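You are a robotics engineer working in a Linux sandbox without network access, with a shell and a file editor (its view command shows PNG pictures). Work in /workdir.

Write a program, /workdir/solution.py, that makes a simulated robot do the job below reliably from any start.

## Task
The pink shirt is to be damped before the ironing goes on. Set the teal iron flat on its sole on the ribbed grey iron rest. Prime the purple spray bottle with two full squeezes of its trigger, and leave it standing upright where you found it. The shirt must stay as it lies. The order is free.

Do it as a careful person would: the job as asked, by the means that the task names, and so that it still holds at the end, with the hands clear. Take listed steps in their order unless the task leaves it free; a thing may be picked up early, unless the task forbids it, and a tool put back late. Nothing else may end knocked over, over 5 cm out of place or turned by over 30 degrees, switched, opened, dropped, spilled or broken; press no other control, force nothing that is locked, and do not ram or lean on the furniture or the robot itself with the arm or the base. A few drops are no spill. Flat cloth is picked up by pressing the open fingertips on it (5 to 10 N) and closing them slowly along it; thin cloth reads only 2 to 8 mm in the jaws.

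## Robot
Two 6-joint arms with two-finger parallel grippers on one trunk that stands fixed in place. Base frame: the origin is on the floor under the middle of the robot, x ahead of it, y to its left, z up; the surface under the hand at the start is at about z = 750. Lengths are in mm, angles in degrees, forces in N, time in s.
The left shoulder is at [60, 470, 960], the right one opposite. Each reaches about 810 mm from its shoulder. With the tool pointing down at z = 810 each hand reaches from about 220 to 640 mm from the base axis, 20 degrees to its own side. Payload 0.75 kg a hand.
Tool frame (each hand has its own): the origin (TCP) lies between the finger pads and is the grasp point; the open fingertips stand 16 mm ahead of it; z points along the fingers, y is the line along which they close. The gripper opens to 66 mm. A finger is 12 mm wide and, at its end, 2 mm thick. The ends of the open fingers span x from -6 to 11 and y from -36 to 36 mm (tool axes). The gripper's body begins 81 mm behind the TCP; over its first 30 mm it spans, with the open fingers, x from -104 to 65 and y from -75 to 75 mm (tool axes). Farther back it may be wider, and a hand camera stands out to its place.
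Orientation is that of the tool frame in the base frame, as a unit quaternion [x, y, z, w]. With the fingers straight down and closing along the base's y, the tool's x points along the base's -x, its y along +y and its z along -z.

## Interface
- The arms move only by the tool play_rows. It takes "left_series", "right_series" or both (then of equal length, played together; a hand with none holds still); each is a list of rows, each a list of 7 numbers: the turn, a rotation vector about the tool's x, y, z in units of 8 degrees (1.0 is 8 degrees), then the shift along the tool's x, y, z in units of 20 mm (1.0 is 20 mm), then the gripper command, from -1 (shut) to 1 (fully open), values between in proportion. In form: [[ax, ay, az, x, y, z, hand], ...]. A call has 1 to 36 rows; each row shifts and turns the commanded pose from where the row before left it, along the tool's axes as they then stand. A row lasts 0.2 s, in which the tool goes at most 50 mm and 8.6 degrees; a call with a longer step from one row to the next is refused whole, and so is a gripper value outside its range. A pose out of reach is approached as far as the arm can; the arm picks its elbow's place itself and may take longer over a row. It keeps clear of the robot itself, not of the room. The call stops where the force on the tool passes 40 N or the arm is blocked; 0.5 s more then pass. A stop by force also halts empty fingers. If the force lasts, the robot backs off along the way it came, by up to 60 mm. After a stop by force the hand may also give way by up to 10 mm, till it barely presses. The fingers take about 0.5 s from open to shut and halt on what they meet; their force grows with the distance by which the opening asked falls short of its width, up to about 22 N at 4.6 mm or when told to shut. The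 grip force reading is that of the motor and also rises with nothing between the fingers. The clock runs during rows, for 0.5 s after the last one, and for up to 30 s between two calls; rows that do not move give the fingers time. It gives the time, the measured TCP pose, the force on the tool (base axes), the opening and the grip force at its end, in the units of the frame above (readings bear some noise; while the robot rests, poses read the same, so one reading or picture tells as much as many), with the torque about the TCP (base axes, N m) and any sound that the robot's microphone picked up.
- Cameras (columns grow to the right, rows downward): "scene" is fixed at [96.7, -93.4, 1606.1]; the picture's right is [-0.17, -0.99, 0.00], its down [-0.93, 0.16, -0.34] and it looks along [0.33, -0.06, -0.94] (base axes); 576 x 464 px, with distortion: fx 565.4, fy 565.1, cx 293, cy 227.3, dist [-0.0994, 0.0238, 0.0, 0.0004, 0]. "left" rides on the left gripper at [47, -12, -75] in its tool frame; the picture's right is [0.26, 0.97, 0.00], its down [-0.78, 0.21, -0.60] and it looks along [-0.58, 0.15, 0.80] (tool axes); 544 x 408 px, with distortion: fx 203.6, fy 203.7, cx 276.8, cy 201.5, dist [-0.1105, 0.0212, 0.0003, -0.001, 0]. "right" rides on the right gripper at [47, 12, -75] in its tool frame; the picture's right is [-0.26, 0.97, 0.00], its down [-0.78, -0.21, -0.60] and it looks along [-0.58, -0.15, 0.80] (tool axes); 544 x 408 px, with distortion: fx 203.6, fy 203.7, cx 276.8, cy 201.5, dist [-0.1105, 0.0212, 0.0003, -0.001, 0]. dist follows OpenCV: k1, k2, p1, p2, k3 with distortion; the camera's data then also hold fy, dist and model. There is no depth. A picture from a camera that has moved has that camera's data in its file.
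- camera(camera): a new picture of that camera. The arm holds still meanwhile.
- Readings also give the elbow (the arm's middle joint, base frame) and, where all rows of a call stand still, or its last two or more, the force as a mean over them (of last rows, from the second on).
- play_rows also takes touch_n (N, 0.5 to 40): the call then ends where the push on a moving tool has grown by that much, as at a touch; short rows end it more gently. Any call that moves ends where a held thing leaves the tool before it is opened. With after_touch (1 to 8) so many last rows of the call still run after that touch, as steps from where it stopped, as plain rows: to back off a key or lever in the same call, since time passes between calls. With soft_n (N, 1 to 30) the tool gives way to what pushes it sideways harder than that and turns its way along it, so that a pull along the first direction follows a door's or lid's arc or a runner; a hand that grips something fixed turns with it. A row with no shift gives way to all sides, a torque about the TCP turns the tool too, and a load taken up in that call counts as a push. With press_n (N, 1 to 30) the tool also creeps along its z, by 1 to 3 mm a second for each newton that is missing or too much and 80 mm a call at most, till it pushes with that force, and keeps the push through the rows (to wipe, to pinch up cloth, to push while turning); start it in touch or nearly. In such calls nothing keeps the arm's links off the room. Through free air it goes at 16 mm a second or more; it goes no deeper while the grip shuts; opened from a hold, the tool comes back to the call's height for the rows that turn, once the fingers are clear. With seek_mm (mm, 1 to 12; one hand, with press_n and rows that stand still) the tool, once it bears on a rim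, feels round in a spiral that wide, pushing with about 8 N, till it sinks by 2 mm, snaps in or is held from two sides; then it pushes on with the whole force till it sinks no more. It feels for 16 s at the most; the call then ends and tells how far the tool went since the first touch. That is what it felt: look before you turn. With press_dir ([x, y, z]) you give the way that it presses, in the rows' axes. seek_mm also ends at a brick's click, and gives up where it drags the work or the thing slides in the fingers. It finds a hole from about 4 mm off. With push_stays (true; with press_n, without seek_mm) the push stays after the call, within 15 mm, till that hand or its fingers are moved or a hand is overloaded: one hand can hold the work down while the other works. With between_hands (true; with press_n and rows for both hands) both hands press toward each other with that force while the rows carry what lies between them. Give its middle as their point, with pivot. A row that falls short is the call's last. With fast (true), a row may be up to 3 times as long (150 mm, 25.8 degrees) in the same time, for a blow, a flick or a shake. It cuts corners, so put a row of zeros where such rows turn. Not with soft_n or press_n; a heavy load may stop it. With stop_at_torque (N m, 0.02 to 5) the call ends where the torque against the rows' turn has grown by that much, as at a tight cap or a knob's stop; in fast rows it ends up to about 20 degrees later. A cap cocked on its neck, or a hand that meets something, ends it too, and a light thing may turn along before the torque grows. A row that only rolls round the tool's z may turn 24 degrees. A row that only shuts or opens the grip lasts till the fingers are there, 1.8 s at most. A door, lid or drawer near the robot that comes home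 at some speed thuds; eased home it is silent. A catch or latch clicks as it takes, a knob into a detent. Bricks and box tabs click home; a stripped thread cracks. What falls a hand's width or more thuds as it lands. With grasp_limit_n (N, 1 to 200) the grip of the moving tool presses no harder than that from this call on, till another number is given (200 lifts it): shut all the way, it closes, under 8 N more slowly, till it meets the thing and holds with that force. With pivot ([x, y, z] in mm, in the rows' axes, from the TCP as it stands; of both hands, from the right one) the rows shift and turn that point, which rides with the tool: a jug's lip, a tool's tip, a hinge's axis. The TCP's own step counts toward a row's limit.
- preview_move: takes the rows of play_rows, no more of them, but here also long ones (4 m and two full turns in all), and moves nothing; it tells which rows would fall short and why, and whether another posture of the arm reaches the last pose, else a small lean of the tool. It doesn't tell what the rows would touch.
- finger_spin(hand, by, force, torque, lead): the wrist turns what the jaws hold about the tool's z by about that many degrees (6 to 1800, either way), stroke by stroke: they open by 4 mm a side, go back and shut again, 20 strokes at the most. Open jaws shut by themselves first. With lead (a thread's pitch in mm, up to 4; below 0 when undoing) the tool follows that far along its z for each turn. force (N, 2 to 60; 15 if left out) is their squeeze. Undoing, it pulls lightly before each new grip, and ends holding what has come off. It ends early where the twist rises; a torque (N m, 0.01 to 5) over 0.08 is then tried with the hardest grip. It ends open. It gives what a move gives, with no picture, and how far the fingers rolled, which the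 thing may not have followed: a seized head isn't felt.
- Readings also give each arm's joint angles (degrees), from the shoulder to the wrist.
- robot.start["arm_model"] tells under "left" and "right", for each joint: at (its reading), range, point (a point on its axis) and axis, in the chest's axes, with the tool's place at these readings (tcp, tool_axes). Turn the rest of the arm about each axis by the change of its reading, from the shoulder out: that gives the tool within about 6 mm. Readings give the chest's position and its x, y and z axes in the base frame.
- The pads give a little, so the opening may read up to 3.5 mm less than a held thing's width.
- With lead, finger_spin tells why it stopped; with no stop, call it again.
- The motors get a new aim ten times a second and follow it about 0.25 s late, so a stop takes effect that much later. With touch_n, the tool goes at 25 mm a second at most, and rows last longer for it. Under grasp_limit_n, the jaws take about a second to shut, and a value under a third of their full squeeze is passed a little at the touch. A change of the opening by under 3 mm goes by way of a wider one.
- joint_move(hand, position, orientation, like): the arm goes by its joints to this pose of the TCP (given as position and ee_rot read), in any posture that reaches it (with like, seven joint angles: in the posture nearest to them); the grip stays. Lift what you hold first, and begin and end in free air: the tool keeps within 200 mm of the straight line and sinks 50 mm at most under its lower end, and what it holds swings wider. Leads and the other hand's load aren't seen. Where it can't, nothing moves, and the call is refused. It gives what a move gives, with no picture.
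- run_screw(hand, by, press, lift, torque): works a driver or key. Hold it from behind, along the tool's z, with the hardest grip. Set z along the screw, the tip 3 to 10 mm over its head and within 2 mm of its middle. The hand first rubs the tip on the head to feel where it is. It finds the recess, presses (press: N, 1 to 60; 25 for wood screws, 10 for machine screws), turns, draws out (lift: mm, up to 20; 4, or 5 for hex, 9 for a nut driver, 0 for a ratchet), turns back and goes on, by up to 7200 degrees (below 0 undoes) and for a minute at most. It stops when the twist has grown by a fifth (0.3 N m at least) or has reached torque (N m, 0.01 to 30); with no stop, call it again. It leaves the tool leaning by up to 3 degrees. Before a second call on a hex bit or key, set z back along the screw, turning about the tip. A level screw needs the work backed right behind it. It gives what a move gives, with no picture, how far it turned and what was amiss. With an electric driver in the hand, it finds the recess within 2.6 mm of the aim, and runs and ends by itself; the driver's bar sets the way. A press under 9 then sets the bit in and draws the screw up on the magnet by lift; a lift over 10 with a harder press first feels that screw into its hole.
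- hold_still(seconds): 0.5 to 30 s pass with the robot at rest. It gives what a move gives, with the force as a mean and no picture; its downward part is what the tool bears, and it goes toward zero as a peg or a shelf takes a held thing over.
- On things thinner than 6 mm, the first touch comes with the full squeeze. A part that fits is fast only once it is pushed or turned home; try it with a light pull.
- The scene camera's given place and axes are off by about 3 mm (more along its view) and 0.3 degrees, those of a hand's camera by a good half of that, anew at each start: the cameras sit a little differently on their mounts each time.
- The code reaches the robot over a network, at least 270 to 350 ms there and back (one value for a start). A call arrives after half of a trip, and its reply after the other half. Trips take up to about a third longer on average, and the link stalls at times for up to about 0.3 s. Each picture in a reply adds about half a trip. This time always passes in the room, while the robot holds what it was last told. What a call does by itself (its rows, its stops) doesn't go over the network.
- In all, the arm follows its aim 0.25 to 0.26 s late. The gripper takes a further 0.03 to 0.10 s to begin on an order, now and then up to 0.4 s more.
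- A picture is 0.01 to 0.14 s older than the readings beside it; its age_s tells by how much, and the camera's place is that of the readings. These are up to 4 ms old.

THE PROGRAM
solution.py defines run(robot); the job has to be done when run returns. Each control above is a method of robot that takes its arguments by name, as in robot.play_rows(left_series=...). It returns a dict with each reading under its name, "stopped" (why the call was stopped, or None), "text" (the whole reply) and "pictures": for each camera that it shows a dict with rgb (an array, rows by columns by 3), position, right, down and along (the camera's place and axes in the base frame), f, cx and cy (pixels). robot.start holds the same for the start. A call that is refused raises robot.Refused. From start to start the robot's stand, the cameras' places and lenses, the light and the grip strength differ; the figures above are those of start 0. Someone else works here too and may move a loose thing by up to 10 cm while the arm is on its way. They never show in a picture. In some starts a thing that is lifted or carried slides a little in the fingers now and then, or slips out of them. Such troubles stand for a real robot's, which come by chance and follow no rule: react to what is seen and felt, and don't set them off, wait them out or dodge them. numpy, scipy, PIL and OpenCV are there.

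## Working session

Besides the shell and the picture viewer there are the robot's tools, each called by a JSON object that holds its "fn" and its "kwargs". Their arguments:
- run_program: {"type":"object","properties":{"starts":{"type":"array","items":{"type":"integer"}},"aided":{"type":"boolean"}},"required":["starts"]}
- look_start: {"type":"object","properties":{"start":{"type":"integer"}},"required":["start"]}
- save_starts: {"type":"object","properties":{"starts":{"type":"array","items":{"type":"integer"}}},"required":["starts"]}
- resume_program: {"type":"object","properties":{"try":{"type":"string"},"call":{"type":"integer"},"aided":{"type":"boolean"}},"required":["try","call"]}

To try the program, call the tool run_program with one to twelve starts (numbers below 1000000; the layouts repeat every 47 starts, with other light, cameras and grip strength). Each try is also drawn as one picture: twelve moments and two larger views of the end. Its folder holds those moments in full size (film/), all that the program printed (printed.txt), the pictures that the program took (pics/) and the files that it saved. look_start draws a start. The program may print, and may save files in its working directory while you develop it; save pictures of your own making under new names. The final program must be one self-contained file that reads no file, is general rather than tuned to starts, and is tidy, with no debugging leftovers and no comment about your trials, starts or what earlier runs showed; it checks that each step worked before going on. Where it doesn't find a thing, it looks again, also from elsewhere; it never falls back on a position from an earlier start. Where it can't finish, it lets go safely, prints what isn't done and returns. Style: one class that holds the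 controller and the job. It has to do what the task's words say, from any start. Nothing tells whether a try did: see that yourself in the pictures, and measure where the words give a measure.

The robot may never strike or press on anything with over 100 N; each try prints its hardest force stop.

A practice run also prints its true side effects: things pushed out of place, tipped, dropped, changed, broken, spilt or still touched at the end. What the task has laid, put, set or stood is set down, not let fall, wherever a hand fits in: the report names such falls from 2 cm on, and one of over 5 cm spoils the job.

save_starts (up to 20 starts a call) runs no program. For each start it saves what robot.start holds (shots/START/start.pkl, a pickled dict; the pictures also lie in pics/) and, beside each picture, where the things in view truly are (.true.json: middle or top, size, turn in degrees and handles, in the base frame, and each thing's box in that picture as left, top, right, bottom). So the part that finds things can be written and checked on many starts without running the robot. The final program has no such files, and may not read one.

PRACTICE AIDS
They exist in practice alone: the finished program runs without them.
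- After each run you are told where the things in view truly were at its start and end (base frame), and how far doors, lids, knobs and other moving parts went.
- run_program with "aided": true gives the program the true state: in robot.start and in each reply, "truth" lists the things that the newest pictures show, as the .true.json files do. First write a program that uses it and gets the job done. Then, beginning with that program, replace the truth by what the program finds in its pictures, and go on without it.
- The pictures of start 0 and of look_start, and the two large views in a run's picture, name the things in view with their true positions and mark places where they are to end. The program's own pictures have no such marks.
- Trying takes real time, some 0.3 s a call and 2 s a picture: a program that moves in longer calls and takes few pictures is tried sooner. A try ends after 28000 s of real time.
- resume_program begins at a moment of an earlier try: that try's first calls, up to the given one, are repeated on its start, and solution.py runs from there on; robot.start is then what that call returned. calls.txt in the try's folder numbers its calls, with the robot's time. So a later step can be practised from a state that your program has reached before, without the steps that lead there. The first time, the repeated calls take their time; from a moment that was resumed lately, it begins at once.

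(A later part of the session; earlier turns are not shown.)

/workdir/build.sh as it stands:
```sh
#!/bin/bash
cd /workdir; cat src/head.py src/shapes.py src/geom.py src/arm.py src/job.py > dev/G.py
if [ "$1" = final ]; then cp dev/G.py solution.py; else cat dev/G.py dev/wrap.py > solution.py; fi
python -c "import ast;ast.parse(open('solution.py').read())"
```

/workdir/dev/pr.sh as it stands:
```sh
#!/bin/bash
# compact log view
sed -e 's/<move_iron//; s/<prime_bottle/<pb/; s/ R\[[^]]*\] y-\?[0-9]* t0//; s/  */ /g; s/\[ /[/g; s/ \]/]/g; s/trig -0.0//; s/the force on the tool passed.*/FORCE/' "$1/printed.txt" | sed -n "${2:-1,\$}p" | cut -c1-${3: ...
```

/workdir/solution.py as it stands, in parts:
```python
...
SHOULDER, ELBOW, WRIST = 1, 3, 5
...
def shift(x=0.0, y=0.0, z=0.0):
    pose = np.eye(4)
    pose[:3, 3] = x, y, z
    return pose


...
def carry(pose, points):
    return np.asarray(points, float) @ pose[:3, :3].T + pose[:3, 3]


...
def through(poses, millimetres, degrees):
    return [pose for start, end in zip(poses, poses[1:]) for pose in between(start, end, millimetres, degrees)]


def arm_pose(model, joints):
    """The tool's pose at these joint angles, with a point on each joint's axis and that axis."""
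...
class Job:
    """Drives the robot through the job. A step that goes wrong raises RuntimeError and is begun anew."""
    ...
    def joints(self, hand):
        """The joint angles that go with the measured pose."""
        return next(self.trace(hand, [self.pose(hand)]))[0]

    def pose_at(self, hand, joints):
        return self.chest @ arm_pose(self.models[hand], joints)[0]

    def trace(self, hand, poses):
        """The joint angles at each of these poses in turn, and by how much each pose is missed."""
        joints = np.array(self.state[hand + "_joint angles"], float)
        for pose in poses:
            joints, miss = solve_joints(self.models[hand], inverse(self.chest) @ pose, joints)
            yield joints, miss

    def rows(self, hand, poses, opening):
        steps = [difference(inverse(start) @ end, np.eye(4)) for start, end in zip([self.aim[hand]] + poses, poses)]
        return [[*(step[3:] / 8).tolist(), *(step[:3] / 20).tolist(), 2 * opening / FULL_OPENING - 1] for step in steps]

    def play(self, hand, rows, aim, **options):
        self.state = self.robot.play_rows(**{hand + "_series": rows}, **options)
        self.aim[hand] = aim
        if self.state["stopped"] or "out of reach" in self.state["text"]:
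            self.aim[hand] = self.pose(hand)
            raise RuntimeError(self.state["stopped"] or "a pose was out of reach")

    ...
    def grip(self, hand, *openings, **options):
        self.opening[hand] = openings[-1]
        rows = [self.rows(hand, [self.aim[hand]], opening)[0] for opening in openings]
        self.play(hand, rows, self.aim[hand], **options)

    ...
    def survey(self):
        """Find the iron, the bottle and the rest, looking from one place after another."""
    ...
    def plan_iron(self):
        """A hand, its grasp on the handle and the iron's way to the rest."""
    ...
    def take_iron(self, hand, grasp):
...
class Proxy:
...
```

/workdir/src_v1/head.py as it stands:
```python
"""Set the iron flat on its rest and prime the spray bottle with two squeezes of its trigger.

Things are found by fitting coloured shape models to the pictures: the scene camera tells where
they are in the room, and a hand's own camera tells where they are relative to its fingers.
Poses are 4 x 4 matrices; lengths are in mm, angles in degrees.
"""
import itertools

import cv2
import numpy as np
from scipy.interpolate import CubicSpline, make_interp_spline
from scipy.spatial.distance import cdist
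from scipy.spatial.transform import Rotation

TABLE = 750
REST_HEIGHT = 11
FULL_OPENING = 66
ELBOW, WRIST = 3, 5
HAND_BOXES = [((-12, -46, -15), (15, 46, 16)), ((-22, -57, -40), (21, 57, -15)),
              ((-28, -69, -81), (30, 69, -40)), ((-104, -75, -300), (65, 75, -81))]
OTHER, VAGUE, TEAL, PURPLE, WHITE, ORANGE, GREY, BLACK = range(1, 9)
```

```bash
cd /workdir; dev/pr.sh runs/015_start2 1,200 250 | grep -A14 "PIC 5"; dev/pr.sh runs/013_start0 1,400 220 | grep -n -E "lift|carry|set_down|Setback|settled|PLAN" | sed -n 1,110p
```

```text
PIC 5 scene carry_iron I[560, -56, 817] y178 t6 z745 B[550, 58, 862] y-90 t0 
 . 32.4 heave<draw_in<carry_iron r n7 [578.7 -52.8 875.6] F [13 10 -18] w 32.9 29.3 [38. 47.2 58.9 4.7 38.1 45.5] I[558, -56, 826] y178 t7 z752 B[550, 58, 862] y-90 t0  
 sag [0. -4.2 0.1 0. -0.9 0.2] err [0.8 0.4 14.3 0.9 -1.2 -0.1]
 . 34.3 heave<draw_in<carry_iron r n6 [575.5 -56. 875.7] F [3 2 -2] w 32.9 29.2 [38. 47.2 57.9 4.1 41.2 45.9] I[553, -60, 827] y178 t9 z748 B[550, 58, 862] y-90 t0  ['stopped in row 6 (right hand): the arm was blocked; the commanded pose is now the m
 . 36.3 set_down r n6 [575.9 -55.8 873.6] F [6 4 -17] w 32.9 29.1 [37.9 47.2 58.6 4.2 40. 45.7] I[554, -60, 824] y178 t8 z747 B[550, 58, 862] y-90 t0  
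 sag [0. -3.8 -0.1 0.1 -0.7 0.] err [-0.4 -0.2 -4.9 -0.3 0.4 0.1]
 . 38.3 set_down r n6 [576.8 -55.2 874.3] F [14 11 -16] w 32.9 29.1 [37.9 47.2 58.7 4.2 39.6 45.7] I[555, -59, 825] y178 t8 z749 B[550, 58, 862] y-90 t0  
 sag [0. -3.2 -0.4 -0. -0.2 0.1] err [-1.3 -0.8 -7.7 -0.7 0.8 0.]
 . 40.5 set_down r n6 [575.4 -56.1 874.1] F [9 8 -12] w 32.9 28.9 [37.9 47.1 58.6 4.3 40.2 45.7] I[554, -60, 825] y178 t8 z748 B[550, 58, 862] y-90 t0  
 sag [0. -2.5 -0.6 -0. -0.2 0.1] err [0.1 0.1 -6.8 -0.3 0.4 0.]
 . 42.5 set_down r n6 [577.3 -54.5 878.1] F [2 0 -11] w 32.9 29.1 [37.9 47.1 58.1 4.3 40.3 45.7] I[556, -59, 829] y178 t8 z753 B[550, 58, 862] y-90 t0  
 sag [0. -2. -0.2 -0. -0.5 0.] err [-1.8 -1.5 -11. -0.5 0.6 0.]
 . 44.2 set_down r n4 [575.5 -55.3 869.6] F [-4 -3 -8] w 32.9 29.1 [37.9 47.7 58.4 4.5 40.2 45.9] I[554, -59, 820] y178 t8 z743 B[550, 58, 862] y-90 t0  
 sag [0. -1. -0.1 -0. -0.5 -0.2] err [1.8 0.8 6.5 0.2 -0.8 0.3]
 . 46.0 set_down r n4 [578.1 -54. 873.7] F [12 10 -4] w 54.0 0.2 [37.9 47.6 57.9 4.4 39.9 45.9] I[556, -59, 817] y177 t6 z745 B[550, 58, 862] y-90 t0  
2: settled True [0.4 -3.1 3.6 1.1 -0.6 0.] sag [1. -0.3 -0.3 -0.9 0.1 1.2]
4: settled True [3.3 -1.5 -0.1 -0.6 0.3 -0.1] sag [0.2 0.7 -0.5 -0.5 0.1 0.2]
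10:PLAN right [-20. 5. 180.] 7 [355.7 -237.1 779.] yaw 89.9 tilt 0.0
16: settled True [0.9 0.5 1.7 0.3 -0.4 -0.2] sag [-0.1 -1. 0.4 0.1 -0.6 -0.1]
21: settled True [-0.3 1. 1.7 0. -0. 0.] sag [-0.2 -1.4 0.8 0.3 -0.3 -0.3]
24: settled True [0.4 -0.4 0.6 -0. 0.8 -0.2] sag [-0.2 -1.4 0.8 0.3 -0.3 -0.3]
28:PIC 5 scene carry_iron I[460, -107, 817] y178 t6 z745 B[450, 8, 862] y-90 t0 
29: . 31.6 settle<lift<carry_iron r n7 [492.2 -111. 865.6] F [-9 -5 0] w 32.2 22.8 [33.5 38.8 71.9 21.2 58. 30.] I[462, -110, 817] y178 t5 z746 B[450, 8, 862] y-90 t0  ['stopped in row 7 (right hand): FORCE
30: . 33.7 set_down r n6 [493.2 -111.9 864.9] F [10 7 -9] w 32.1 22.6 [33.2 38.4 73. 22. 56.5 29.2] I[462, -110, 816] y178 t6 z745 B[450, 8, 862] y-90 t0  
31: . 35.7 set_down r n6 [492.6 -111.9 865.] F [11 8 0] w 32.1 21.7 [33.4 38.6 72.4 21.1 57.3 29.3] I[462, -111, 817] y179 t6 z745 B[450, 8, 862] y-90 t0  
32: . 37.8 set_down r n6 [495.4 -110.7 864.5] F [1 0 -2] w 32.1 21.6 [33.4 39. 71.9 21.2 57.1 29.7] I[464, -110, 816] y178 t6 z745 B[450, 8, 862] y-90 t0  
33: . 39.9 set_down r n6 [495. -109.9 862.4] F [6 3 0] w 30.8 22.1 [33.4 38.9 72.4 21.7 56.3 29.6] I[464, -110, 816] y178 t6 z745 B[450, 8, 862] y-90 t0  
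34: . 41.6 set_down r n4 [495.2 -110.2 861.9] F [3 4 -5] w 30.5 22.1 [33.3 38.8 72.9 22.2 55.8 29.3] I[464, -110, 816] y178 t6 z745 B[450, 8, 862] y-90 t0  
35: . 43.7 set_down r n4 [495. -111.4 862.2] F [6 4 -4] w 53.8 0.0 [33.2 38.8 72.9 22.1 56.1 29.1] I[464, -110, 816] y178 t6 z745 B[450, 8, 862] y-90 t0  
38:Setback: stopped in row 7 (right hand): FORCE
39: settled True [1.3 -2.5 3.4 1.1 -0.3 0.1] sag [1. -0.3 -0.3 -0.9 0.1 1.2]
40: settled True [4.3 1.2 1.1 -0.8 1.4 0.1] sag [1. 0.6 -0.8 -1. 0.7 1.1]
46:PLAN right [-20. 5. 180.] 7 [355.5 -237.2 779.] yaw 89.9 tilt 0.0
52: settled True [0.3 -1.1 1.4 0.1 -0.1 0.1] sag [-0.1 -0.4 0.1 -0.1 -0.2 0.2]
56: settled True [1.8 -0.5 -0.3 0.1 -0.4 -0.1] sag [-0.2 -0.4 0.3 -0.1 -0.6 0.1]
60: settled True [1. 1.2 0.3 0. 0.1 0.1] sag [-0.1 -0.1 -0.3 -0.1 -0.3 0.1]
64:PIC 11 scene carry_iron I[465, -112, 816] y177 t6 z745 B[450, 8, 862] y-90 t0 
65: . 75.6 settle<lift<carry_iron r n7 [499.5 -113.3 864.4] F [21 13 -10] w 31.2 22.2 [32.5 40.1 69.7 22. 59.5 29.7] I[468, -112, 816] y178 t5 z747 B[450, 8, 862] y-90 t0  
66: . 77.8 settle<lift<carry_iron r n7 [499.1 -113. 866.1] F [29 18 -14] w 31.1 21.8 [32.6 40. 69.6 22. 59.7 30.3] I[468, -112, 818] y177 t4 z749 B[450, 8, 862] y-90 t0  
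67: . 80.6 settle<lift<carry_iron r n7 [498.3 -114.3 864.1] F [4 1 -4] w 31.1 21.6 [32.6 40. 70.1 21.8 59.5 30.2] I[466, -114, 817] y177 t5 z746 B[450, 8, 862] y-90 t0  
68: . 82.9 settle<lift<carry_iron r n7 [496.2 -112.4 864.4] F [5 4 -11] w 31.1 22.0 [32.8 39.9 70.1 22. 59.7 29.9] I[464, -112, 817] y178 t5 z747 B[450, 8, 862] y-90 t0  
69: settled False [3.5 1.4 18.3 1. -1.4 -0.3] sag [0.1 -5. -0.9 0.3 0.4 0.6]
70: . 84.7 settle<carry_iron r n5 [495.7 -122.5 865.7] F [9 5 -11] w 30.9 21.9 [31.9 39.8 69.7 21.4 62.2 30.4] I[463, -123, 819] y177 t6 z746 B[450, 8, 862] y-90 t0  
71: . 86.6 settle<carry_iron r n5 [494.6 -121.4 864.5] F [1 0 -13] w 30.9 21.7 [31.9 39.8 70.2 22.2 61.7 29.9] I[462, -122, 817] y177 t6 z745 B[450, 8, 862] y-90 t0  
72: . 88.5 settle<carry_iron r n5 [494.8 -123.3 865.4] F [0 0 -12] w 30.9 22.1 [31.8 39.7 70. 21.8 62.1 30.3] I[463, -123, 818] y177 t6 z746 B[450, 8, 862] y-90 t0  
73: settled False [2.9 2.7 17. 1.1 -1.7 0.1] sag [0.1 -5. -0.9 0.4 0.1 0.5]
74:PIC 12 right carry_iron I[463, -123, 818] y177 t6 z746 B[450, 8, 862] y-90 t0 
77: . 91.3 settle<carry_iron r n7 [477.9 -146.6 870.2] F [6 4 -12] w 30.9 21.8 [32.3 30.7 85.2 19.1 50.2 43.3] I[448, -139, 822] y162 t4 z754 B[450, 8, 862] y-90 t0  
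78: . 93.3 settle<carry_iron r n5 [476.7 -149.8 869.5] F [8 6 -9] w 30.9 22.0 [32.1 30.7 85.2 18.8 50.9 43.3] I[447, -143, 822] y163 t5 z753 B[450, 8, 862] y-90 t0  
79: . 95.2 settle<carry_iron r n5 [477. -150.4 868.] F [3 3 -12] w 30.9 22.2 [32.1 30.6 85.7 18.9 50.2 43.6] I[447, -143, 820] y162 t4 z751 B[450, 8, 862] y-90 t0  
80: settled False [1.6 2.3 15. 0.7 -1.2 0.3] sag [0.1 -5. -0.8 0.3 0.3 0.6]
81:PIC 13 right carry_iron I[447, -143, 820] y162 t4 z752 B[450, 8, 862] y-90 t0 
84: . 98.1 settle<carry_iron r n7 [456.3 -175.4 873.8] F [9 7 -11] w 30.8 22.1 [33.1 23. 97.5 13.2 41.9 60.7] I[431, -161, 826] y148 t3 z760 B[450, 8, 862] y-90 t0  
85: . 99.7 settle<carry_iron r n4 [455. -175.6 872.9] F [4 4 -10] w 30.8 22.3 [33.2 22.9 97.8 12.9 41.6 61.] I[430, -162, 825] y148 t3 z759 B[450, 8, 862] y-90 t0  
86: . 101.6 settle<carry_iron r n5 [456.4 -175.1 874.6] F [11 6 -10] w 30.8 22.1 [33.2 22.8 97.5 12.8 41.7 61.1] I[431, -161, 827] y148 t3 z762 B[450, 8, 862] y-90 t0  
87: settled False [1.1 0.4 9. 0.4 -0.9 0.1] sag [0.1 -5. -0.6 -0.2 0.1 0.7]
88:PIC 14 right carry_iron I[431, -162, 827] y148 t3 z762 B[450, 8, 862] y-90 t0 
91: . 104.5 settle<carry_iron r n7 [433.3 -200. 877.6] F [-5 -5 -11] w 30.8 21.7 [35.1 16.4 107.3 2.9 36.1 83.4] I[414, -181, 829] y133 t2 z768 B[450, 8, 862] y-90 t0  
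92: . 106.2 settle<carry_iron r n4 [434.6 -200.6 878.1] F [7 6 -8] w 30.8 22.0 [34.9 16.4 107.2 3.1 35.9 83.] I[416, -182, 830] y133 t1 z769 B[450, 8, 862] y-90 t0  
93: . 107.9 settle<carry_iron r n4 [433.8 -202. 876.6] F [8 5 -8] w 30.8 21.8 [35. 16.3 107.6 2.8 35.7 83.5] I[415, -183, 828] y133 t1 z768 B[450, 8, 862] y-90 t0  
94: settled False [0.9 2.2 7.6 0.6 -0.7 0.2] sag [0.3 -5. -0.7 -0.2 0. 0.7]
95:PIC 15 right carry_iron I[415, -183, 828] y133 t1 z768 B[450, 8, 862] y-90 t0 
98: . 110.8 settle<carry_iron r n7 [409.4 -222.7 877.5] F [1 -2 -12] w 30.8 22.2 [37.8 11.4 115.1 -9.8 33.7 109.9] I[398, -200, 829] y118 t1 z768 B[450, 8, 862] y-90 t0  
99: . 112.5 settle<carry_iron r n4 [409.1 -223.2 879.2] F [3 3 -10] w 30.8 22.2 [37.8 11.2 114.9 -9.6 34.4 109.5] I[397, -201, 831] y119 t1 z769 B[450, 8, 862] y-90 t0  
100: . 114.1 settle<carry_iron r n4 [411.1 -222.4 880.4] F [7 5 -9] w 30.8 21.9 [37.7 11.1 114.9 -9.9 33.8 109.7] I[400, -200, 832] y119 t1 z771 B[450, 8, 862] y-90 t0  
101: settled True [-0.4 -0.6 4.4 0.1 -0.3 -0.] sag [0.2 -5. -0.7 -0.7 0.5 0.9]
102:PIC 16 right carry_iron I[400, -200, 832] y119 t1 z771 B[450, 8, 862] y-90 t0 
105: . 117.0 settle<carry_iron r n7 [385.8 -246.1 882.3] F [4 2 -7] w 30.8 22.0 [40.8 7. 120.6 -21.4 36.6 135.9] I[383, -222, 835] y103 t3 z770 B[450, 8, 862] y-90 t0  
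106: settled True [0.2 1.9 3.1 0.1 -0.5 0.4] sag [0.4 -5. -0.8 -0.9 0.5 0.9]
107:PIC 17 right carry_iron I[383, -222, 835] y103 t3 z770 B[450, 8, 862] y-90 t0 
110: . 119.9 settle<carry_iron r n7 [363.1 -261.9 884.4] F [8 8 -8] w 30.8 22.0 [44.5 4.4 123.9 -28.8 41.8 158.3] I[366, -236, 839] y90 t1 z777 B[450, 8, 862] y-90 t0  
111: settled True [-2. -1.2 1.4 -0.1 0. 0.1] sag [0.5 -5. -0.5 -0.9 0.8 0.8]
112:PIC 18 right carry_iron I[366, -236, 839] y90 t1 z777 B[450, 8, 862] y-90 t0 
115: settled True [-2. -1.2 1.4 -0.1 0. 0.1] sag [0.5 -5. -0.5 -0.9 0.8 0.8]
116: . 122.8 set_down r n6 [361.5 -263.3 874.8] F [4 3 -11] w 30.8 22.3 [44.5 5.6 124.6 -29.3 40.7 159.] I[364, -238, 829] y90 t2 z766 B[450, 8, 862] y-90 t0  
117: . 124.9 set_down r n6 [363.7 -261.4 866.7] F [4 5 -6] w 30.8 21.8 [44.5 6.9 125. -30.9 38.6 161.4] I[367, -235, 821] y90 t1 z761 B[450, 8, 862] y-90 t0  
118: . 127.0 set_down r n6 [363.9 -261.2 863.9] F [0 1 0] w 30.2 21.8 [44.5 7.1 125.5 -31.7 37.6 162.2] I[366, -234, 820] y90 t0 z761 B[450, 8, 862] y-90 t0  
119: . 129.1 set_down r n6 [365.5 -260.6 861.3] F [-2 -2 4] w 30.0 21.8 [44.6 7.5 125.8 -33.1 36.8 163.6] I[367, -234, 820] y90 t0 z761 B[450, 8, 862] y-90 t0  
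120: . 131.2 set_down r n6 [366. -260.5 859.1] F [-4 -8 3] w 29.2 22.0 [44.3 7.9 125.6 -32.5 36.6 162.6] I[366, -234, 820] y90 t0 z761 B[450, 8, 862] y-90 t0  
121: . 133.2 set_down r n6 [367. -260.8 856.6] F [2 0 10] w 29.0 22.0 [44.4 8.5 125.5 -33.4 36.4 163.6] I[366, -234, 820] y90 t0 z761 B[450, 8, 862] y-90 t0  
122: . 135.3 set_down r n6 [367.7 -260.3 853.8] F [10 3 11] w 28.1 21.9 [44.3 9. 125.6 -33.9 35.7 164.2] I[366, -234, 820] y90 t0 z761 B[450, 8, 862] y-90 t0  
123: . 136.7 set_down r n4 [370.6 -261.1 847.6] F [-5 -4 0] w 27.0 21.9 [43.9 10.2 125.3 -34.3 35.1 164.3] I[366, -234, 820] y91 t0 z761 B[450, 8, 862] y-90 t0  ['stopped in row 4 (right hand): FORCE
127:Setback: stopped in row 4 (right hand): FORCE
128: settled True [1.4 -2.5 3. 1.1 -0.2 0.] sag [1. -0.3 -0.3 -0.9 0.1 1.2]
129: settled True [-0.8 0.1 4.3 -1. -0.9 -0.6] sag [0.8 -0.6 -0.4 -0.5 0.2 1.]
135:PLAN ('left', 1, 0)
141: settled True [-0.4 0.6 2.3 0.1 -0. 0.6] sag [0.1 -0.5 -0.3 -0. 0.3 0.1]
147: settled True [0.6 0.4 1.2 0. -0.1 0.2] sag [-0. -0.3 -0.7 0. 0.2 -0.3]
151: settled True [-0. -0.3 -0.1 -0.1 -0.7 0.4] sag [-0. -0.3 -0.7 0. 0.2 -0.3]
156: settled True [-0.2 -0.6 1. 0. -0.2 -0.2] sag [-0. -0.3 -0.6 -0.1 0.2 -0.3]
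160: settled True [0.3 -0.8 1. 0. -1. -0.6] sag [-0. -0.3 -0.6 -0.1 0.2 -0.3]
165: settled True [-0.1 -0.2 -0.9 -0.2 0.2 0.1] sag [-0.1 -0.4 -0.6 -0.2 0. -0.2]
180: settled True [-0.9 -1.2 0.2 0.2 0.3 -0.3] sag [0. -0.5 -0.6 -0.1 -0.2 -0.4]
185: settled True [-0.7 0.1 2.1 -0.2 -0.2 0.2] sag [0.1 -0.6 -0.6 0. 0.1 -0.4]
```

```bash
cd /workdir; grep -n "settle<lift" runs/013_start0/printed.txt | cut -c180-600; cat > dev/e13.py <<'E'

def run(robot):
    global J
    J = Job(Proxy(robot)); J.survey(); hand, grasp, way = J.plan_iron(); J.take_iron(hand, grasp)
    sag = J.sag[hand].copy(); print("sag", sag); T0 = J.pose(hand); E = np.eye(7)
    def level(q):
        # joints with shoulder and elbow as in q, and the tool turned as at first
        w = lambda a: carry(J.chest, arm_pose(J.models[hand], a)[1][WRIST])
        return next(J.trace(hand, [shift(*(w(q) - w(Q0))) @ T0]))[0]
    Q0 = J.joints(hand)
    def series(name, steps):
        # steps: (elbow move, shoulder lag, elbow lag)
        q0 = J.joints(hand); A = []
        for de, ls, le in steps:
            s = sag.copy(); s[1] = ls; s[3] = le
            A.append(J.pose_at(hand, level(q0 + de * E[3]) + s))
        A = through([J.aim[hand]] + A, 45, 8)
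        try: J.play(hand, J.rows(hand, A, 0), A[-1])
        except RuntimeError as e: print("STOP")
        q = J.joints(hand); qa = next(J.trace(hand, [J.aim[hand]]))[0]; st = J.state
        pose, pts, axes = arm_pose(J.models[hand], q); F = np.array(st[hand + "_contact_force"])
        print("      ", name, "moved", np.round((q - q0)[[1, 3]], 2).tolist(), "lag", (qa - q)[[1, 3]], "dist", round(np.linalg.norm(J.aim[hand][:3, 3] - J.pose(hand)[:3, 3])), "tau", (np.cross(axes, pts[5] - pts) @ F / 1000)[[1, 3]])
    series("lift", [(-1, -2, -0.5), (-2, -3, -1), (-3, -3, -1), (-4, -3, -1), (-5, -3, -1), (-5, -3, -1), (-5, -3, -0.4)])
    e0 = J.joints(hand)[3]
    for peak in (4.5, 5.2, 6, 6.8, 7.6, 8.4):
        series(f"peak {peak}", [(-0.3, -3.8, -1), (-0.7, -peak, -1), (-1.1, -peak, -1), (-1.5, -peak, -1), (-1.9, -peak, -1), (-2.2, -3.5, -1), (-2.2, -3.5, -0.4)])
        d = e0 + (Q0[1] - J.joints(hand)[1]) * 1.8 - J.joints(hand)[3]
        series("fold", [(d * k, -3, 0.2) for k in (0.25, 0.5, 0.75, 1, 1)] + [(d, -3, -0.4)])
    for low in (2, 1.5, 1, 0.5, 0):
        series(f"low {low}", [(0, -low, -0.4)] * 4)
    series("down", [(d, -0.8, 0.4) for d in (1, 2, 3, 3, 3)])
    J.grip(hand, 54)
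E
./build.sh; cat dev/e13.py >> solution.py
```

```text
90 t0 R[360, -230, 755] y-90 t0 trig -0.0 ['stopped in row 7 (right hand): the force on the tool passed its limit at 40 N (the readings are from after the stop); the commanded pose is now the measured one']
 y-90 t0 R[360, -230, 755] y-90 t0 trig -0.0 
 y-90 t0 R[360, -230, 755] y-90 t0 trig -0.0 
90 t0 R[360, -230, 755] y-90 t0 trig -0.0 
 y-90 t0 R[360, -230, 755] y-90 t0 trig -0.0 
```

{"fn": "run_program", "kwargs": {"starts": [0,2], "aided": true}}

```text
start 0: the program ran to its end; ended at 66 s after 34 calls; force stops 2, the hardest at 40 N; side effects: none; picture: runs/016_start0/film.png
truly, at the start (base frame, mm): iron middle [460.0, -107.0, 817.0], turned 179.0 degrees; silicone iron rest middle [360.0, -230.0, 755.0], turned -90.0 degrees; linen spray trigger middle [450.0, 39.0, 930.0], turned to -0.0 degrees (shut 0.0, open 20.0); linen spray middle [450.0, 8.0, 862.0], turned -90.0 degrees; heat dial middle [475.0, -107.0, 817.0], turned to 0.0 degrees (shut 0.0, open 270.0); iron plug middle [310.0, -520.0, 755.0], turned 0.0 degrees; socket switch middle [382.0, -513.0, 752.0], turned to 12.0 degrees (shut -12.0, open 12.0); cord guard middle [602.0, -110.0, 842.0], turned to -10.0 degrees (shut -10.0, open 100.0)
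truly, at the end (base frame, mm): iron middle [468.0, -122.0, 816.0], turned 179.0 degrees; silicone iron rest middle [360.0, -230.0, 755.0], turned -90.0 degrees; linen spray trigger middle [450.0, 39.0, 930.0], turned to -0.0 degrees (shut 0.0, open 20.0); heat dial middle [484.0, -122.0, 817.0], turned to 0.0 degrees (shut 0.0, open 270.0); cord guard middle [611.0, -123.0, 843.0], turned to -8.2 degrees (shut -10.0, open 100.0); linen spray middle [450.0, 8.0, 862.0], turned -90.0 degrees; phone middle [765.0, 98.0, 754.0], turned -87.0 degrees; iron cord middle [496.0, -463.0, 613.0]; pink long-sleeved shirt middle [853.0, -302.0, 754.0], its own corners [[572.0, 18.0, 758.0], [705.0, -776.0, 759.0], [1130.0, -397.0, 752.0], [1076.0, -88.0, 757.0]], 100% lying open; iron plug middle [310.0, -520.0, 755.0], turned 0.0 degrees
truly, parts that move: linen spray trigger turns from 0 (shut) to 20 (open) degrees: -0 at the start, -0 to -0 on the way, -0 at the end; heat dial turns from 0 (shut) to 270 (open) degrees: 0 at the start, 0 to 0 on the way, 0 at the end; socket switch turns from -12 (shut) to 12 (open) degrees: 12 at the start, 12 to 12 on the way, 12 at the end; cord guard turns from -10 (shut) to 100 (open) degrees: -10 at the start, -10 to -8.2 on the way, -8.2 at the end
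after the stop); the commanded pose is now the measured one']
STOP
       peak 8.4 moved [-0.07, -0.17] lag [0. 0.] dist 0 tau [1.9 1.4]
  . 54.0 series<<module><_run_code<_run_module_as_main r n6 [ 494.8 -117.4  894.4] F [  3   3 -16] w 32.6 22.5 [31.7 39.3 65.3 22.8 68.2 28.7]  I[473, -116, 843] y179 t7 z770 B[450, 8, 862] y-90 t0 R[360, -230, 755] y-90 t0 trig -0.0 
       fold moved [-0.02, 0.12] lag [-3.  -0.6] dist 33 tau [9.2 4.4]
  . 55.7 series<<module><_run_code<_run_module_as_main r n4 [ 496.2 -117.6  895.7] F [-13  -7 -14] w 32.6 21.9 [31.6 39.3 65.2 22.8 68.1 28.6]  I[475, -116, 844] y179 t6 z772 B[450, 8, 862] y-90 t0 R[360, -230, 755] y-90 t0 trig -0.0 
       low 2 moved [-0.0, -0.25] lag [-2.  -0.1] dist 21 tau [5.8 5.2]
  . 57.4 series<<module><_run_code<_run_module_as_main r n4 [ 497.1 -117.9  897.4] F [ -7  -4 -11] w 32.6 22.5 [31.5 39.3 64.9 22.8 68.3 28.6]  I[476, -117, 846] y179 t6 z774 B[450, 8, 862] y-90 t0 R[360, -230, 755] y-90 t0 trig -0.0 
       low 1.5 moved [-0.07, -0.18] lag [-1.4 -0.2] dist 15 tau [4.9 3.8]
  . 59.0 series<<module><_run_code<_run_module_as_main r n4 [ 497.3 -118.6  897.9] F [-11  -7 -10] w 32.6 21.5 [31.4 39.3 64.8 22.8 68.6 28.6]  I[476, -117, 847] y179 t6 z774 B[450, 8, 862] y-90 t0 R[360, -230, 755] y-90 t0 trig -0.0 
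       low 1 moved [0.04, -0.2] lag [-1.  -0.2] dist 12 tau [3.9 4. ]
  . 60.7 series<<module><_run_code<_run_module_as_main r n4 [ 497.8 -119.1  897.8] F [-15 -10  -9] w 32.6 22.4 [31.4 39.3 64.7 22.6 68.6 28.6]  I[476, -118, 846] y179 t6 z774 B[450, 8, 862] y-90 t0 R[360, -230, 755] y-90 t0 trig -0.0 
       low 0.5 moved [-0.03, 0.06] lag [-0.5 -0.5] dist 8 tau [2.4 3.8]
  . 62.3 series<<module><_run_code<_run_module_as_main r n4 [ 497.8 -119.1  897.6] F [-10  -7  -6] w 32.6 21.8 [31.4 39.3 64.7 22.6 68.6 28.6]  I[476, -118, 846] y179 t6 z774 B[450, 8, 862] y-90 t0 R[360, -230, 755] y-90 t0 trig -0.0 
       low 0 moved [0.06, -0.11] lag [-0.1 -0.3] dist 3 tau [1.8 2.7]
  . 64.2 series<<module><_run_code<_run_module_as_main r n5 [ 492.9 -122.1  880.6] F [11  6 -4] w 32.6 22.3 [31.4 39.4 67.9 23.  66.  27.3]  I[471, -121, 829] y179 t7 z757 B[450, 8, 862] y-90 t0 R[360, -230, 755] y-90 t0 trig -0.0 
       down moved [0.02, 3.29] lag [-0.8  0.1] dist 8 tau [ 3.4 -0. ]
  . 65.5 <module><_run_code<_run_module_as_main r n1 [ 492.6 -121.6  881. ] F [ 2  1 -5] w 53.7 0.0 [31.4 39.4 67.9 23.2 66.  27.6]  I[468, -122, 816] y179 t6 z745 B[450, 8, 862] y-90 t0 R[360, -230, 755] y-90 t0 trig -0.0

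start 2: the program ran to its end; ended at 65 s after 33 calls; force stops 2, the hardest at 40 N; side effects: none; picture: runs/016_start2/film.png
truly, at the start (base frame, mm): iron middle [560.0, -57.0, 817.0], turned 179.0 degrees; silicone iron rest middle [460.0, -180.0, 755.0], turned -90.0 degrees; linen spray trigger middle [550.0, 89.0, 930.0], turned to -0.0 degrees (shut 0.0, open 20.0); heat dial middle [575.0, -57.0, 817.0], turned to 0.0 degrees (shut 0.0, open 270.0); iron plug middle [410.0, -470.0, 755.0], turned 0.0 degrees; linen spray middle [550.0, 58.0, 862.0], turned -90.0 degrees; socket switch middle [482.0, -463.0, 752.0], turned to 12.0 degrees (shut -12.0, open 12.0); cord guard middle [702.0, -60.0, 842.0], turned to -10.0 degrees (shut -10.0, open 100.0)
truly, at the end (base frame, mm): iron middle [567.0, -55.0, 816.0], turned 175.0 degrees; silicone iron rest middle [460.0, -180.0, 755.0], turned -90.0 degrees; linen spray trigger middle [550.0, 89.0, 930.0], turned to -0.0 degrees (shut 0.0, open 20.0); heat dial middle [582.0, -56.0, 817.0], turned to 0.0 degrees (shut 0.0, open 270.0); linen spray middle [550.0, 58.0, 862.0], turned -90.0 degrees; cord guard middle [708.0, -67.0, 842.0], turned to -10.0 degrees (shut -10.0, open 100.0); phone middle [865.0, 148.0, 754.0], turned -87.0 degrees; socket switch middle [482.0, -463.0, 752.0], turned to 12.0 degrees (shut -12.0, open 12.0); iron cord middle [595.0, -412.0, 613.0]
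truly, parts that move: linen spray trigger turns from 0 (shut) to 20 (open) degrees: -0 at the start, -0 to -0 on the way, -0 at the end; heat dial turns from 0 (shut) to 270 (open) degrees: 0 at the start, 0 to 0 on the way, 0 at the end; socket switch turns from -12 (shut) to 12 (open) degrees: 12 at the start, 12 to 12 on the way, 12 at the end; cord guard turns from -10 (shut) to 100 (open) degrees: -10 at the start, -10 to -9.4 on the way, -10 at the end
ts limit at 40 N (the readings are from after the stop); the commanded pose is now the measured one']
STOP
       peak 8.4 moved [-0.01, -0.24] lag [0. 0.] dist 0 tau [1.2 0.3]
  . 54.2 series<<module><_run_code<_run_module_as_main r n6 [582.3 -47.7 892.1] F [ -4  -3 -16] w 32.5 28.5 [38.  46.8 56.9  5.3 39.2 45.4]  I[566, -50, 842] y176 t3 z777 B[550, 58, 862] y-90 t0 R[460, -180, 755] y-90 t0 trig -0.0 
       fold moved [-0.02, 0.35] lag [-3.  -0.4] dist 39 tau [8.3 5. ]
  . 55.8 series<<module><_run_code<_run_module_as_main r n4 [583.5 -47.  893. ] F [18 15 -8] w 32.5 29.4 [37.9 46.8 57.   5.4 38.6 45.4]  I[568, -49, 842] y176 t2 z779 B[550, 58, 862] y-90 t0 R[460, -180, 755] y-90 t0 trig -0.0 
       low 2 moved [0.01, 0.01] lag [-2.  -0.4] dist 27 tau [6.5 0.7]
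  . 57.4 series<<module><_run_code<_run_module_as_main r n4 [583.8 -47.7 892.9] F [ 5  4 -8] w 32.5 28.9 [37.9 46.7 57.1  5.1 38.6 45.5]  I[568, -50, 842] y176 t2 z779 B[550, 58, 862] y-90 t0 R[460, -180, 755] y-90 t0 trig -0.0 
       low 1.5 moved [-0.06, 0.12] lag [-1.4 -0.5] dist 21 tau [5.  1.9]
  . 59.0 series<<module><_run_code<_run_module_as_main r n4 [583.9 -47.3 892.8] F [11  8 -4] w 32.5 29.1 [37.9 46.7 57.1  5.2 38.3 45.5]  I[568, -49, 842] y176 t2 z779 B[550, 58, 862] y-90 t0 R[460, -180, 755] y-90 t0 trig -0.0 
       low 1 moved [-0.01, 0.13] lag [-1.  -0.5] dist 15 tau [3.3 0.2]
  . 60.6 series<<module><_run_code<_run_module_as_main r n4 [583.  -47.8 891.7] F [ 3  2 -3] w 32.5 29.2 [37.9 46.8 57.2  5.2 38.7 45.3]  I[567, -50, 841] y176 t2 z777 B[550, 58, 862] y-90 t0 R[460, -180, 755] y-90 t0 trig -0.0 
       low 0.5 moved [0.01, 0.06] lag [-0.5 -0.4] dist 10 tau [2.1 0.7]
  . 62.2 series<<module><_run_code<_run_module_as_main r n4 [582.6 -48.  888.3] F [-19 -13  -5] w 32.5 29.0 [37.9 47.1 57.1  5.3 38.7 45.3]  I[567, -50, 838] y176 t2 z773 B[550, 58, 862] y-90 t0 R[460, -180, 755] y-90 t0 trig -0.0 
       low 0 moved [0.3, -0.04] lag [-0.3 -0.3] dist 7 tau [0.8 3.2]
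  . 64.0 series<<module><_run_code<_run_module_as_main r n5 [578.7 -50.8 871.8] F [ 8  6 -3] w 32.5 29.2 [37.9 47.1 60.3  5.8 35.7 44.9]  I[563, -53, 821] y176 t3 z756 B[550, 58, 862] y-90 t0 R[460, -180, 755] y-90 t0 trig -0.0 
       down moved [0.07, 3.06] lag [-0.9  0.3] dist 9 tau [2.4 0. ]
  . 65.3 <module><_run_code<_run_module_as_main r n1 [580.1 -50.3 872.8] F [10  7 -2] w 53.5 0.1 [37.9 47.1 60.3  5.6 35.1 44.9]  I[567, -55, 816] y175 t6 z745 B[550, 58, 862] y-90 t0 R[460, -180, 755] y-90 t0 trig -0.0
```

```bash
cd /workdir; for s in 0 2; do dev/pr.sh runs/016_start$s 1,200 400 | sed -n '/^sag/,$p' | sed 's/series<<module><_run_code<_run_module_as_main//; s/B\[.*t0//' | cut -c1-200; done
```

```text
sag [-0.1 -1. 0. 0.4 0. -0.3 -0.4]
 . 29.4  r n7 [491.5 -106.3 895.2] F [-5 -3 -14] w 32.6 22.2 [33.1 39.7 64.3 22. 67.9 30.8] I[470, -105, 843] y178 t6 z773   
 lift moved [-0.06, -5.48] lag [-2.9 0.1] dist 30 tau [6.5 4.4]
 . 31.7  r n7 [494.1 -106.7 906.5] F [5 3 -15] w 32.6 22.1 [32.9 39.6 62.3 21.7 70. 31.5] I[473, -106, 855] y178 t6 z784   
 peak 4.5 moved [-0.15, -1.95] lag [-3.4 -0.6] dist 38 tau [8.5 3.9]
 . 33.8  r n6 [493.1 -108.8 897.5] F [22 14 -8] w 32.6 22.0 [32.8 39.6 64. 21.8 68.3 30.3] I[472, -108, 846] y179 t5 z775   
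 fold moved [-0.09, 1.91] lag [-2.9 0.] dist 30 tau [7.3 0.3]
 . 36.0  r n7 [495.7 -108.6 912.5] F [1 0 -15] w 32.6 22.0 [32.6 39.5 61.3 21.5 71.1 31.6] I[475, -107, 861] y178 t6 z789   
 peak 5.2 moved [0.01, -2.97] lag [-3.5 0.4] dist 34 tau [8. 4.3]
 . 38.1  r n6 [493.2 -112.4 896.6] F [3 1 -12] w 32.6 21.2 [32.5 39.5 64.5 21.8 68.5 30.4] I[472, -112, 845] y178 t6 z773   
 fold moved [-0.12, 3.29] lag [-2.9 -0.2] dist 31 tau [6.6 3.2]
 . 40.4  r n7 [496.5 -110.6 909.5] F [9 7 -13] w 32.6 22.3 [32.4 39.4 62.2 21.7 70.4 31.] I[476, -110, 858] y178 t6 z786   
 peak 6 moved [-0.09, -2.28] lag [-3.4 -0.3] dist 36 tau [8.5 3.2]
 . 42.5  r n6 [495.1 -113.2 897.1] F [20 13 -8] w 32.6 22.2 [32.3 39.3 64.6 22. 68. 29.4] I[474, -112, 845] y179 t6 z774   
 fold moved [-0.02, 2.45] lag [-3. 0.] dist 30 tau [7.1 0.5]
 . 44.7  r n7 [497.3 -112.4 910.2] F [17 11 -11] w 32.6 21.7 [32.2 39.2 62.3 21.7 70.4 30.7] I[476, -111, 859] y179 t6 z787   
 peak 6.8 moved [-0.15, -2.3] lag [-3.4 -0.3] dist 36 tau [8.6 2.]
 . 46.8  r n6 [493.3 -115.7 894.5] F [-6 -5 -15] w 32.6 21.6 [32.2 39.2 65.4 22. 68. 29.6] I[472, -115, 843] y179 t6 z770   
 fold moved [0.03, 2.96] lag [-3. -0.3] dist 33 tau [6.9 4.9]
 . 48.4  r n7 [495.9 -116.1 898.5] F [4 3 -2] w 32.6 22.2 [32. 39.3 64.4 21.7 68.8 29.7] I[475, -116, 847] y179 t6 z775   ['stopped in row 4 (right hand): FORCE
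STOP
 peak 7.6 moved [0.13, -1.06] lag [0. 0.] dist 0 tau [1.8 0.3]
 . 50.4  r n6 [493.7 -115.8 893.2] F [6 6 -15] w 32.6 21.8 [31.9 39.3 65.6 22.7 67.9 28.8] I[472, -115, 842] y179 t6 z769   
 fold moved [0.07, 1.12] lag [-3.1 -0.7] dist 34 tau [8.9 3.8]
 . 52.0  r n9 [495.7 -117.8 894.3] F [-3 -1 -4] w 32.6 22.4 [31.7 39.3 65.2 22.4 68.1 28.7] I[474, -117, 843] y179 t6 z771   ['stopped in row 4 (right hand): FORCE
STOP
 peak 8.4 moved [-0.07, -0.17] lag [0. 0.] dist 0 tau [1.9 1.4]
 . 54.0  r n6 [494.8 -117.4 894.4] F [3 3 -16] w 32.6 22.5 [31.7 39.3 65.3 22.8 68.2 28.7] I[473, -116, 843] y179 t7 z770   
 fold moved [-0.02, 0.12] lag [-3. -0.6] dist 33 tau [9.2 4.4]
 . 55.7  r n4 [496.2 -117.6 895.7] F [-13 -7 -14] w 32.6 21.9 [31.6 39.3 65.2 22.8 68.1 28.6] I[475, -116, 844] y179 t6 z772   
 low 2 moved [-0.0, -0.25] lag [-2. -0.1] dist 21 tau [5.8 5.2]
 . 57.4  r n4 [497.1 -117.9 897.4] F [-7 -4 -11] w 32.6 22.5 [31.5 39.3 64.9 22.8 68.3 28.6] I[476, -117, 846] y179 t6 z774   
 low 1.5 moved [-0.07, -0.18] lag [-1.4 -0.2] dist 15 tau [4.9 3.8]
 . 59.0  r n4 [497.3 -118.6 897.9] F [-11 -7 -10] w 32.6 21.5 [31.4 39.3 64.8 22.8 68.6 28.6] I[476, -117, 847] y179 t6 z774   
 low 1 moved [0.04, -0.2] lag [-1. -0.2] dist 12 tau [3.9 4.]
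 . 60.7  r n4 [497.8 -119.1 897.8] F [-15 -10 -9] w 32.6 22.4 [31.4 39.3 64.7 22.6 68.6 28.6] I[476, -118, 846] y179 t6 z774   
 low 0.5 moved [-0.03, 0.06] lag [-0.5 -0.5] dist 8 tau [2.4 3.8]
 . 62.3  r n4 [497.8 -119.1 897.6] F [-10 -7 -6] w 32.6 21.8 [31.4 39.3 64.7 22.6 68.6 28.6] I[476, -118, 846] y179 t6 z774   
 low 0 moved [0.06, -0.11] lag [-0.1 -0.3] dist 3 tau [1.8 2.7]
 . 64.2  r n5 [492.9 -122.1 880.6] F [11 6 -4] w 32.6 22.3 [31.4 39.4 67.9 23. 66. 27.3] I[471, -121, 829] y179 t7 z757   
 down moved [0.02, 3.29] lag [-0.8 0.1] dist 8 tau [3.4 -0.]
 . 65.5 <module><_run_code<_run_module_as_main r n1 [492.6 -121.6 881.] F [2 1 -5] w 53.7 0.0 [31.4 39.4 67.9 23.2 66. 27.6] I[468, -122, 816] y179 t6 z745   
sag [0. -0.5 0. 0.1 0.4 -0.5 -0.2]
 . 30.1  r n7 [584.7 -48.1 891.5] F [3 1 -14] w 32.5 28.7 [38. 47.3 56.1 4.4 39.7 46.2] I[567, -51, 841] y177 t4 z774   
 lift moved [-0.01, -5.11] lag [-3. -0.3] dist 39 tau [8. 3.9]
 . 32.3  r n7 [587.4 -45.5 906.6] F [9 6 -13] w 32.5 28.7 [38. 47.2 53.5 4.5 41.9 46.4] I[570, -47, 856] y176 t3 z790   
 peak 4.5 moved [-0.13, -2.51] lag [-3.4 -0.1] dist 42 tau [8.2 3.1]
 . 34.3  r n6 [584. -48.1 893.8] F [7 4 -10] w 32.5 29.4 [38. 47.2 55.8 4.4 40.3 46.1] I[567, -51, 843] y176 t3 z777   
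 fold moved [-0.01, 2.23] lag [-3. 0.1] dist 38 tau [6.4 2.4]
 . 36.5  r n7 [586.6 -45.6 908.3] F [7 5 -12] w 32.5 28.5 [38. 47.1 53.3 4.5 42.4 46.4] I[570, -47, 858] y176 t3 z793   
 peak 5.2 moved [-0.14, -2.35] lag [-3.4 -0.2] dist 43 tau [7.5 3.1]
 . 38.5  r n6 [582.8 -49.1 891.2] F [7 5 -12] w 32.5 29.0 [38. 47. 56.4 4.6 39.9 46.] I[566, -51, 841] y176 t3 z775   
 fold moved [-0.03, 3.15] lag [-3. -0.4] dist 40 tau [7.7 3.1]
 . 40.8  r n7 [585.7 -45.9 906.1] F [10 8 -12] w 32.5 29.1 [38. 47. 53.9 4.8 42. 46.1] I[569, -48, 856] y176 t3 z791   
 peak 6 moved [0.01, -2.73] lag [-3.5 0.1] dist 43 tau [7.9 2.7]
 . 42.8  r n6 [583. -48.2 893.3] F [9 7 -10] w 32.5 28.7 [38. 46.9 56.4 4.8 39.8 45.9] I[567, -50, 843] y176 t3 z777   
 fold moved [-0.11, 2.61] lag [-2.9 -0.2] dist 38 tau [6.5 2.1]
 . 45.0  r n7 [585.9 -46.4 907.9] F [3 2 -13] w 32.5 28.8 [38. 46.9 53.7 4.4 42.2 46.3] I[570, -48, 857] y176 t2 z793   
 peak 6.8 moved [-0.09, -2.58] lag [-3.4 -0.] dist 43 tau [7.6 3.6]
 . 47.0  r n6 [581.8 -48.4 892.6] F [-4 -3 -12] w 32.5 29.1 [38. 46.8 56.5 5.1 40. 45.5] I[565, -51, 842] y176 t3 z777   
 fold moved [0.06, 2.62] lag [-3.1 0.1] dist 39 tau [6.2 3.9]
 . 48.6  r n9 [582.1 -48.5 894.] F [3 2 -3] w 32.5 29.3 [38. 46.8 56.3 5. 40.3 45.7] I[566, -51, 844] y176 t3 z778   ['stopped in row 4 (right hand): FORCE
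STOP
 peak 7.6 moved [-0.09, -0.08] lag [0. 0.] dist 0 tau [1.9 0.6]
 . 50.6  r n6 [583.4 -47.7 892.8] F [20 16 -11] w 32.5 28.8 [38. 46.8 56.8 5. 39.1 45.8] I[567, -50, 842] y176 t2 z778   
 fold moved [0.06, 0.41] lag [-3.1 -0.2] dist 39 tau [8.4 1.4]
 . 52.2  r n9 [583. -48.3 893.4] F [2 2 -2] w 32.5 28.7 [38. 46.8 56.5 4.9 39.7 45.9] I[566, -51, 843] y176 t3 z778   ['stopped in row 4 (right hand): FORCE
STOP
 peak 8.4 moved [-0.01, -0.24] lag [0. 0.] dist 0 tau [1.2 0.3]
 . 54.2  r n6 [582.3 -47.7 892.1] F [-4 -3 -16] w 32.5 28.5 [38. 46.8 56.9 5.3 39.2 45.4] I[566, -50, 842] y176 t3 z777   
 fold moved [-0.02, 0.35] lag [-3. -0.4] dist 39 tau [8.3 5.]
 . 55.8  r n4 [583.5 -47. 893.] F [18 15 -8] w 32.5 29.4 [37.9 46.8 57. 5.4 38.6 45.4] I[568, -49, 842] y176 t2 z779   
 low 2 moved [0.01, 0.01] lag [-2. -0.4] dist 27 tau [6.5 0.7]
 . 57.4  r n4 [583.8 -47.7 892.9] F [5 4 -8] w 32.5 28.9 [37.9 46.7 57.1 5.1 38.6 45.5] I[568, -50, 842] y176 t2 z779   
 low 1.5 moved [-0.06, 0.12] lag [-1.4 -0.5] dist 21 tau [5. 1.9]
 . 59.0  r n4 [583.9 -47.3 892.8] F [11 8 -4] w 32.5 29.1 [37.9 46.7 57.1 5.2 38.3 45.5] I[568, -49, 842] y176 t2 z779   
 low 1 moved [-0.01, 0.13] lag [-1. -0.5] dist 15 tau [3.3 0.2]
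 . 60.6  r n4 [583. -47.8 891.7] F [3 2 -3] w 32.5 29.2 [37.9 46.8 57.2 5.2 38.7 45.3] I[567, -50, 841] y176 t2 z777   
 low 0.5 moved [0.01, 0.06] lag [-0.5 -0.4] dist 10 tau [2.1 0.7]
 . 62.2  r n4 [582.6 -48. 888.3] F [-19 -13 -5] w 32.5 29.0 [37.9 47.1 57.1 5.3 38.7 45.3] I[567, -50, 838] y176 t2 z773   
 low 0 moved [0.3, -0.04] lag [-0.3 -0.3] dist 7 tau [0.8 3.2]
 . 64.0  r n5 [578.7 -50.8 871.8] F [8 6 -3] w 32.5 29.2 [37.9 47.1 60.3 5.8 35.7 44.9] I[563, -53, 821] y176 t3 z756   
 down moved [0.07, 3.06] lag [-0.9 0.3] dist 9 tau [2.4 0.]
 . 65.3 <module><_run_code<_run_module_as_main r n1 [580.1 -50.3 872.8] F [10 7 -2] w 53.5 0.1 [37.9 47.1 60.3 5.6 35.1 44.9] I[567, -55, 816] y175 t6 z745   
```

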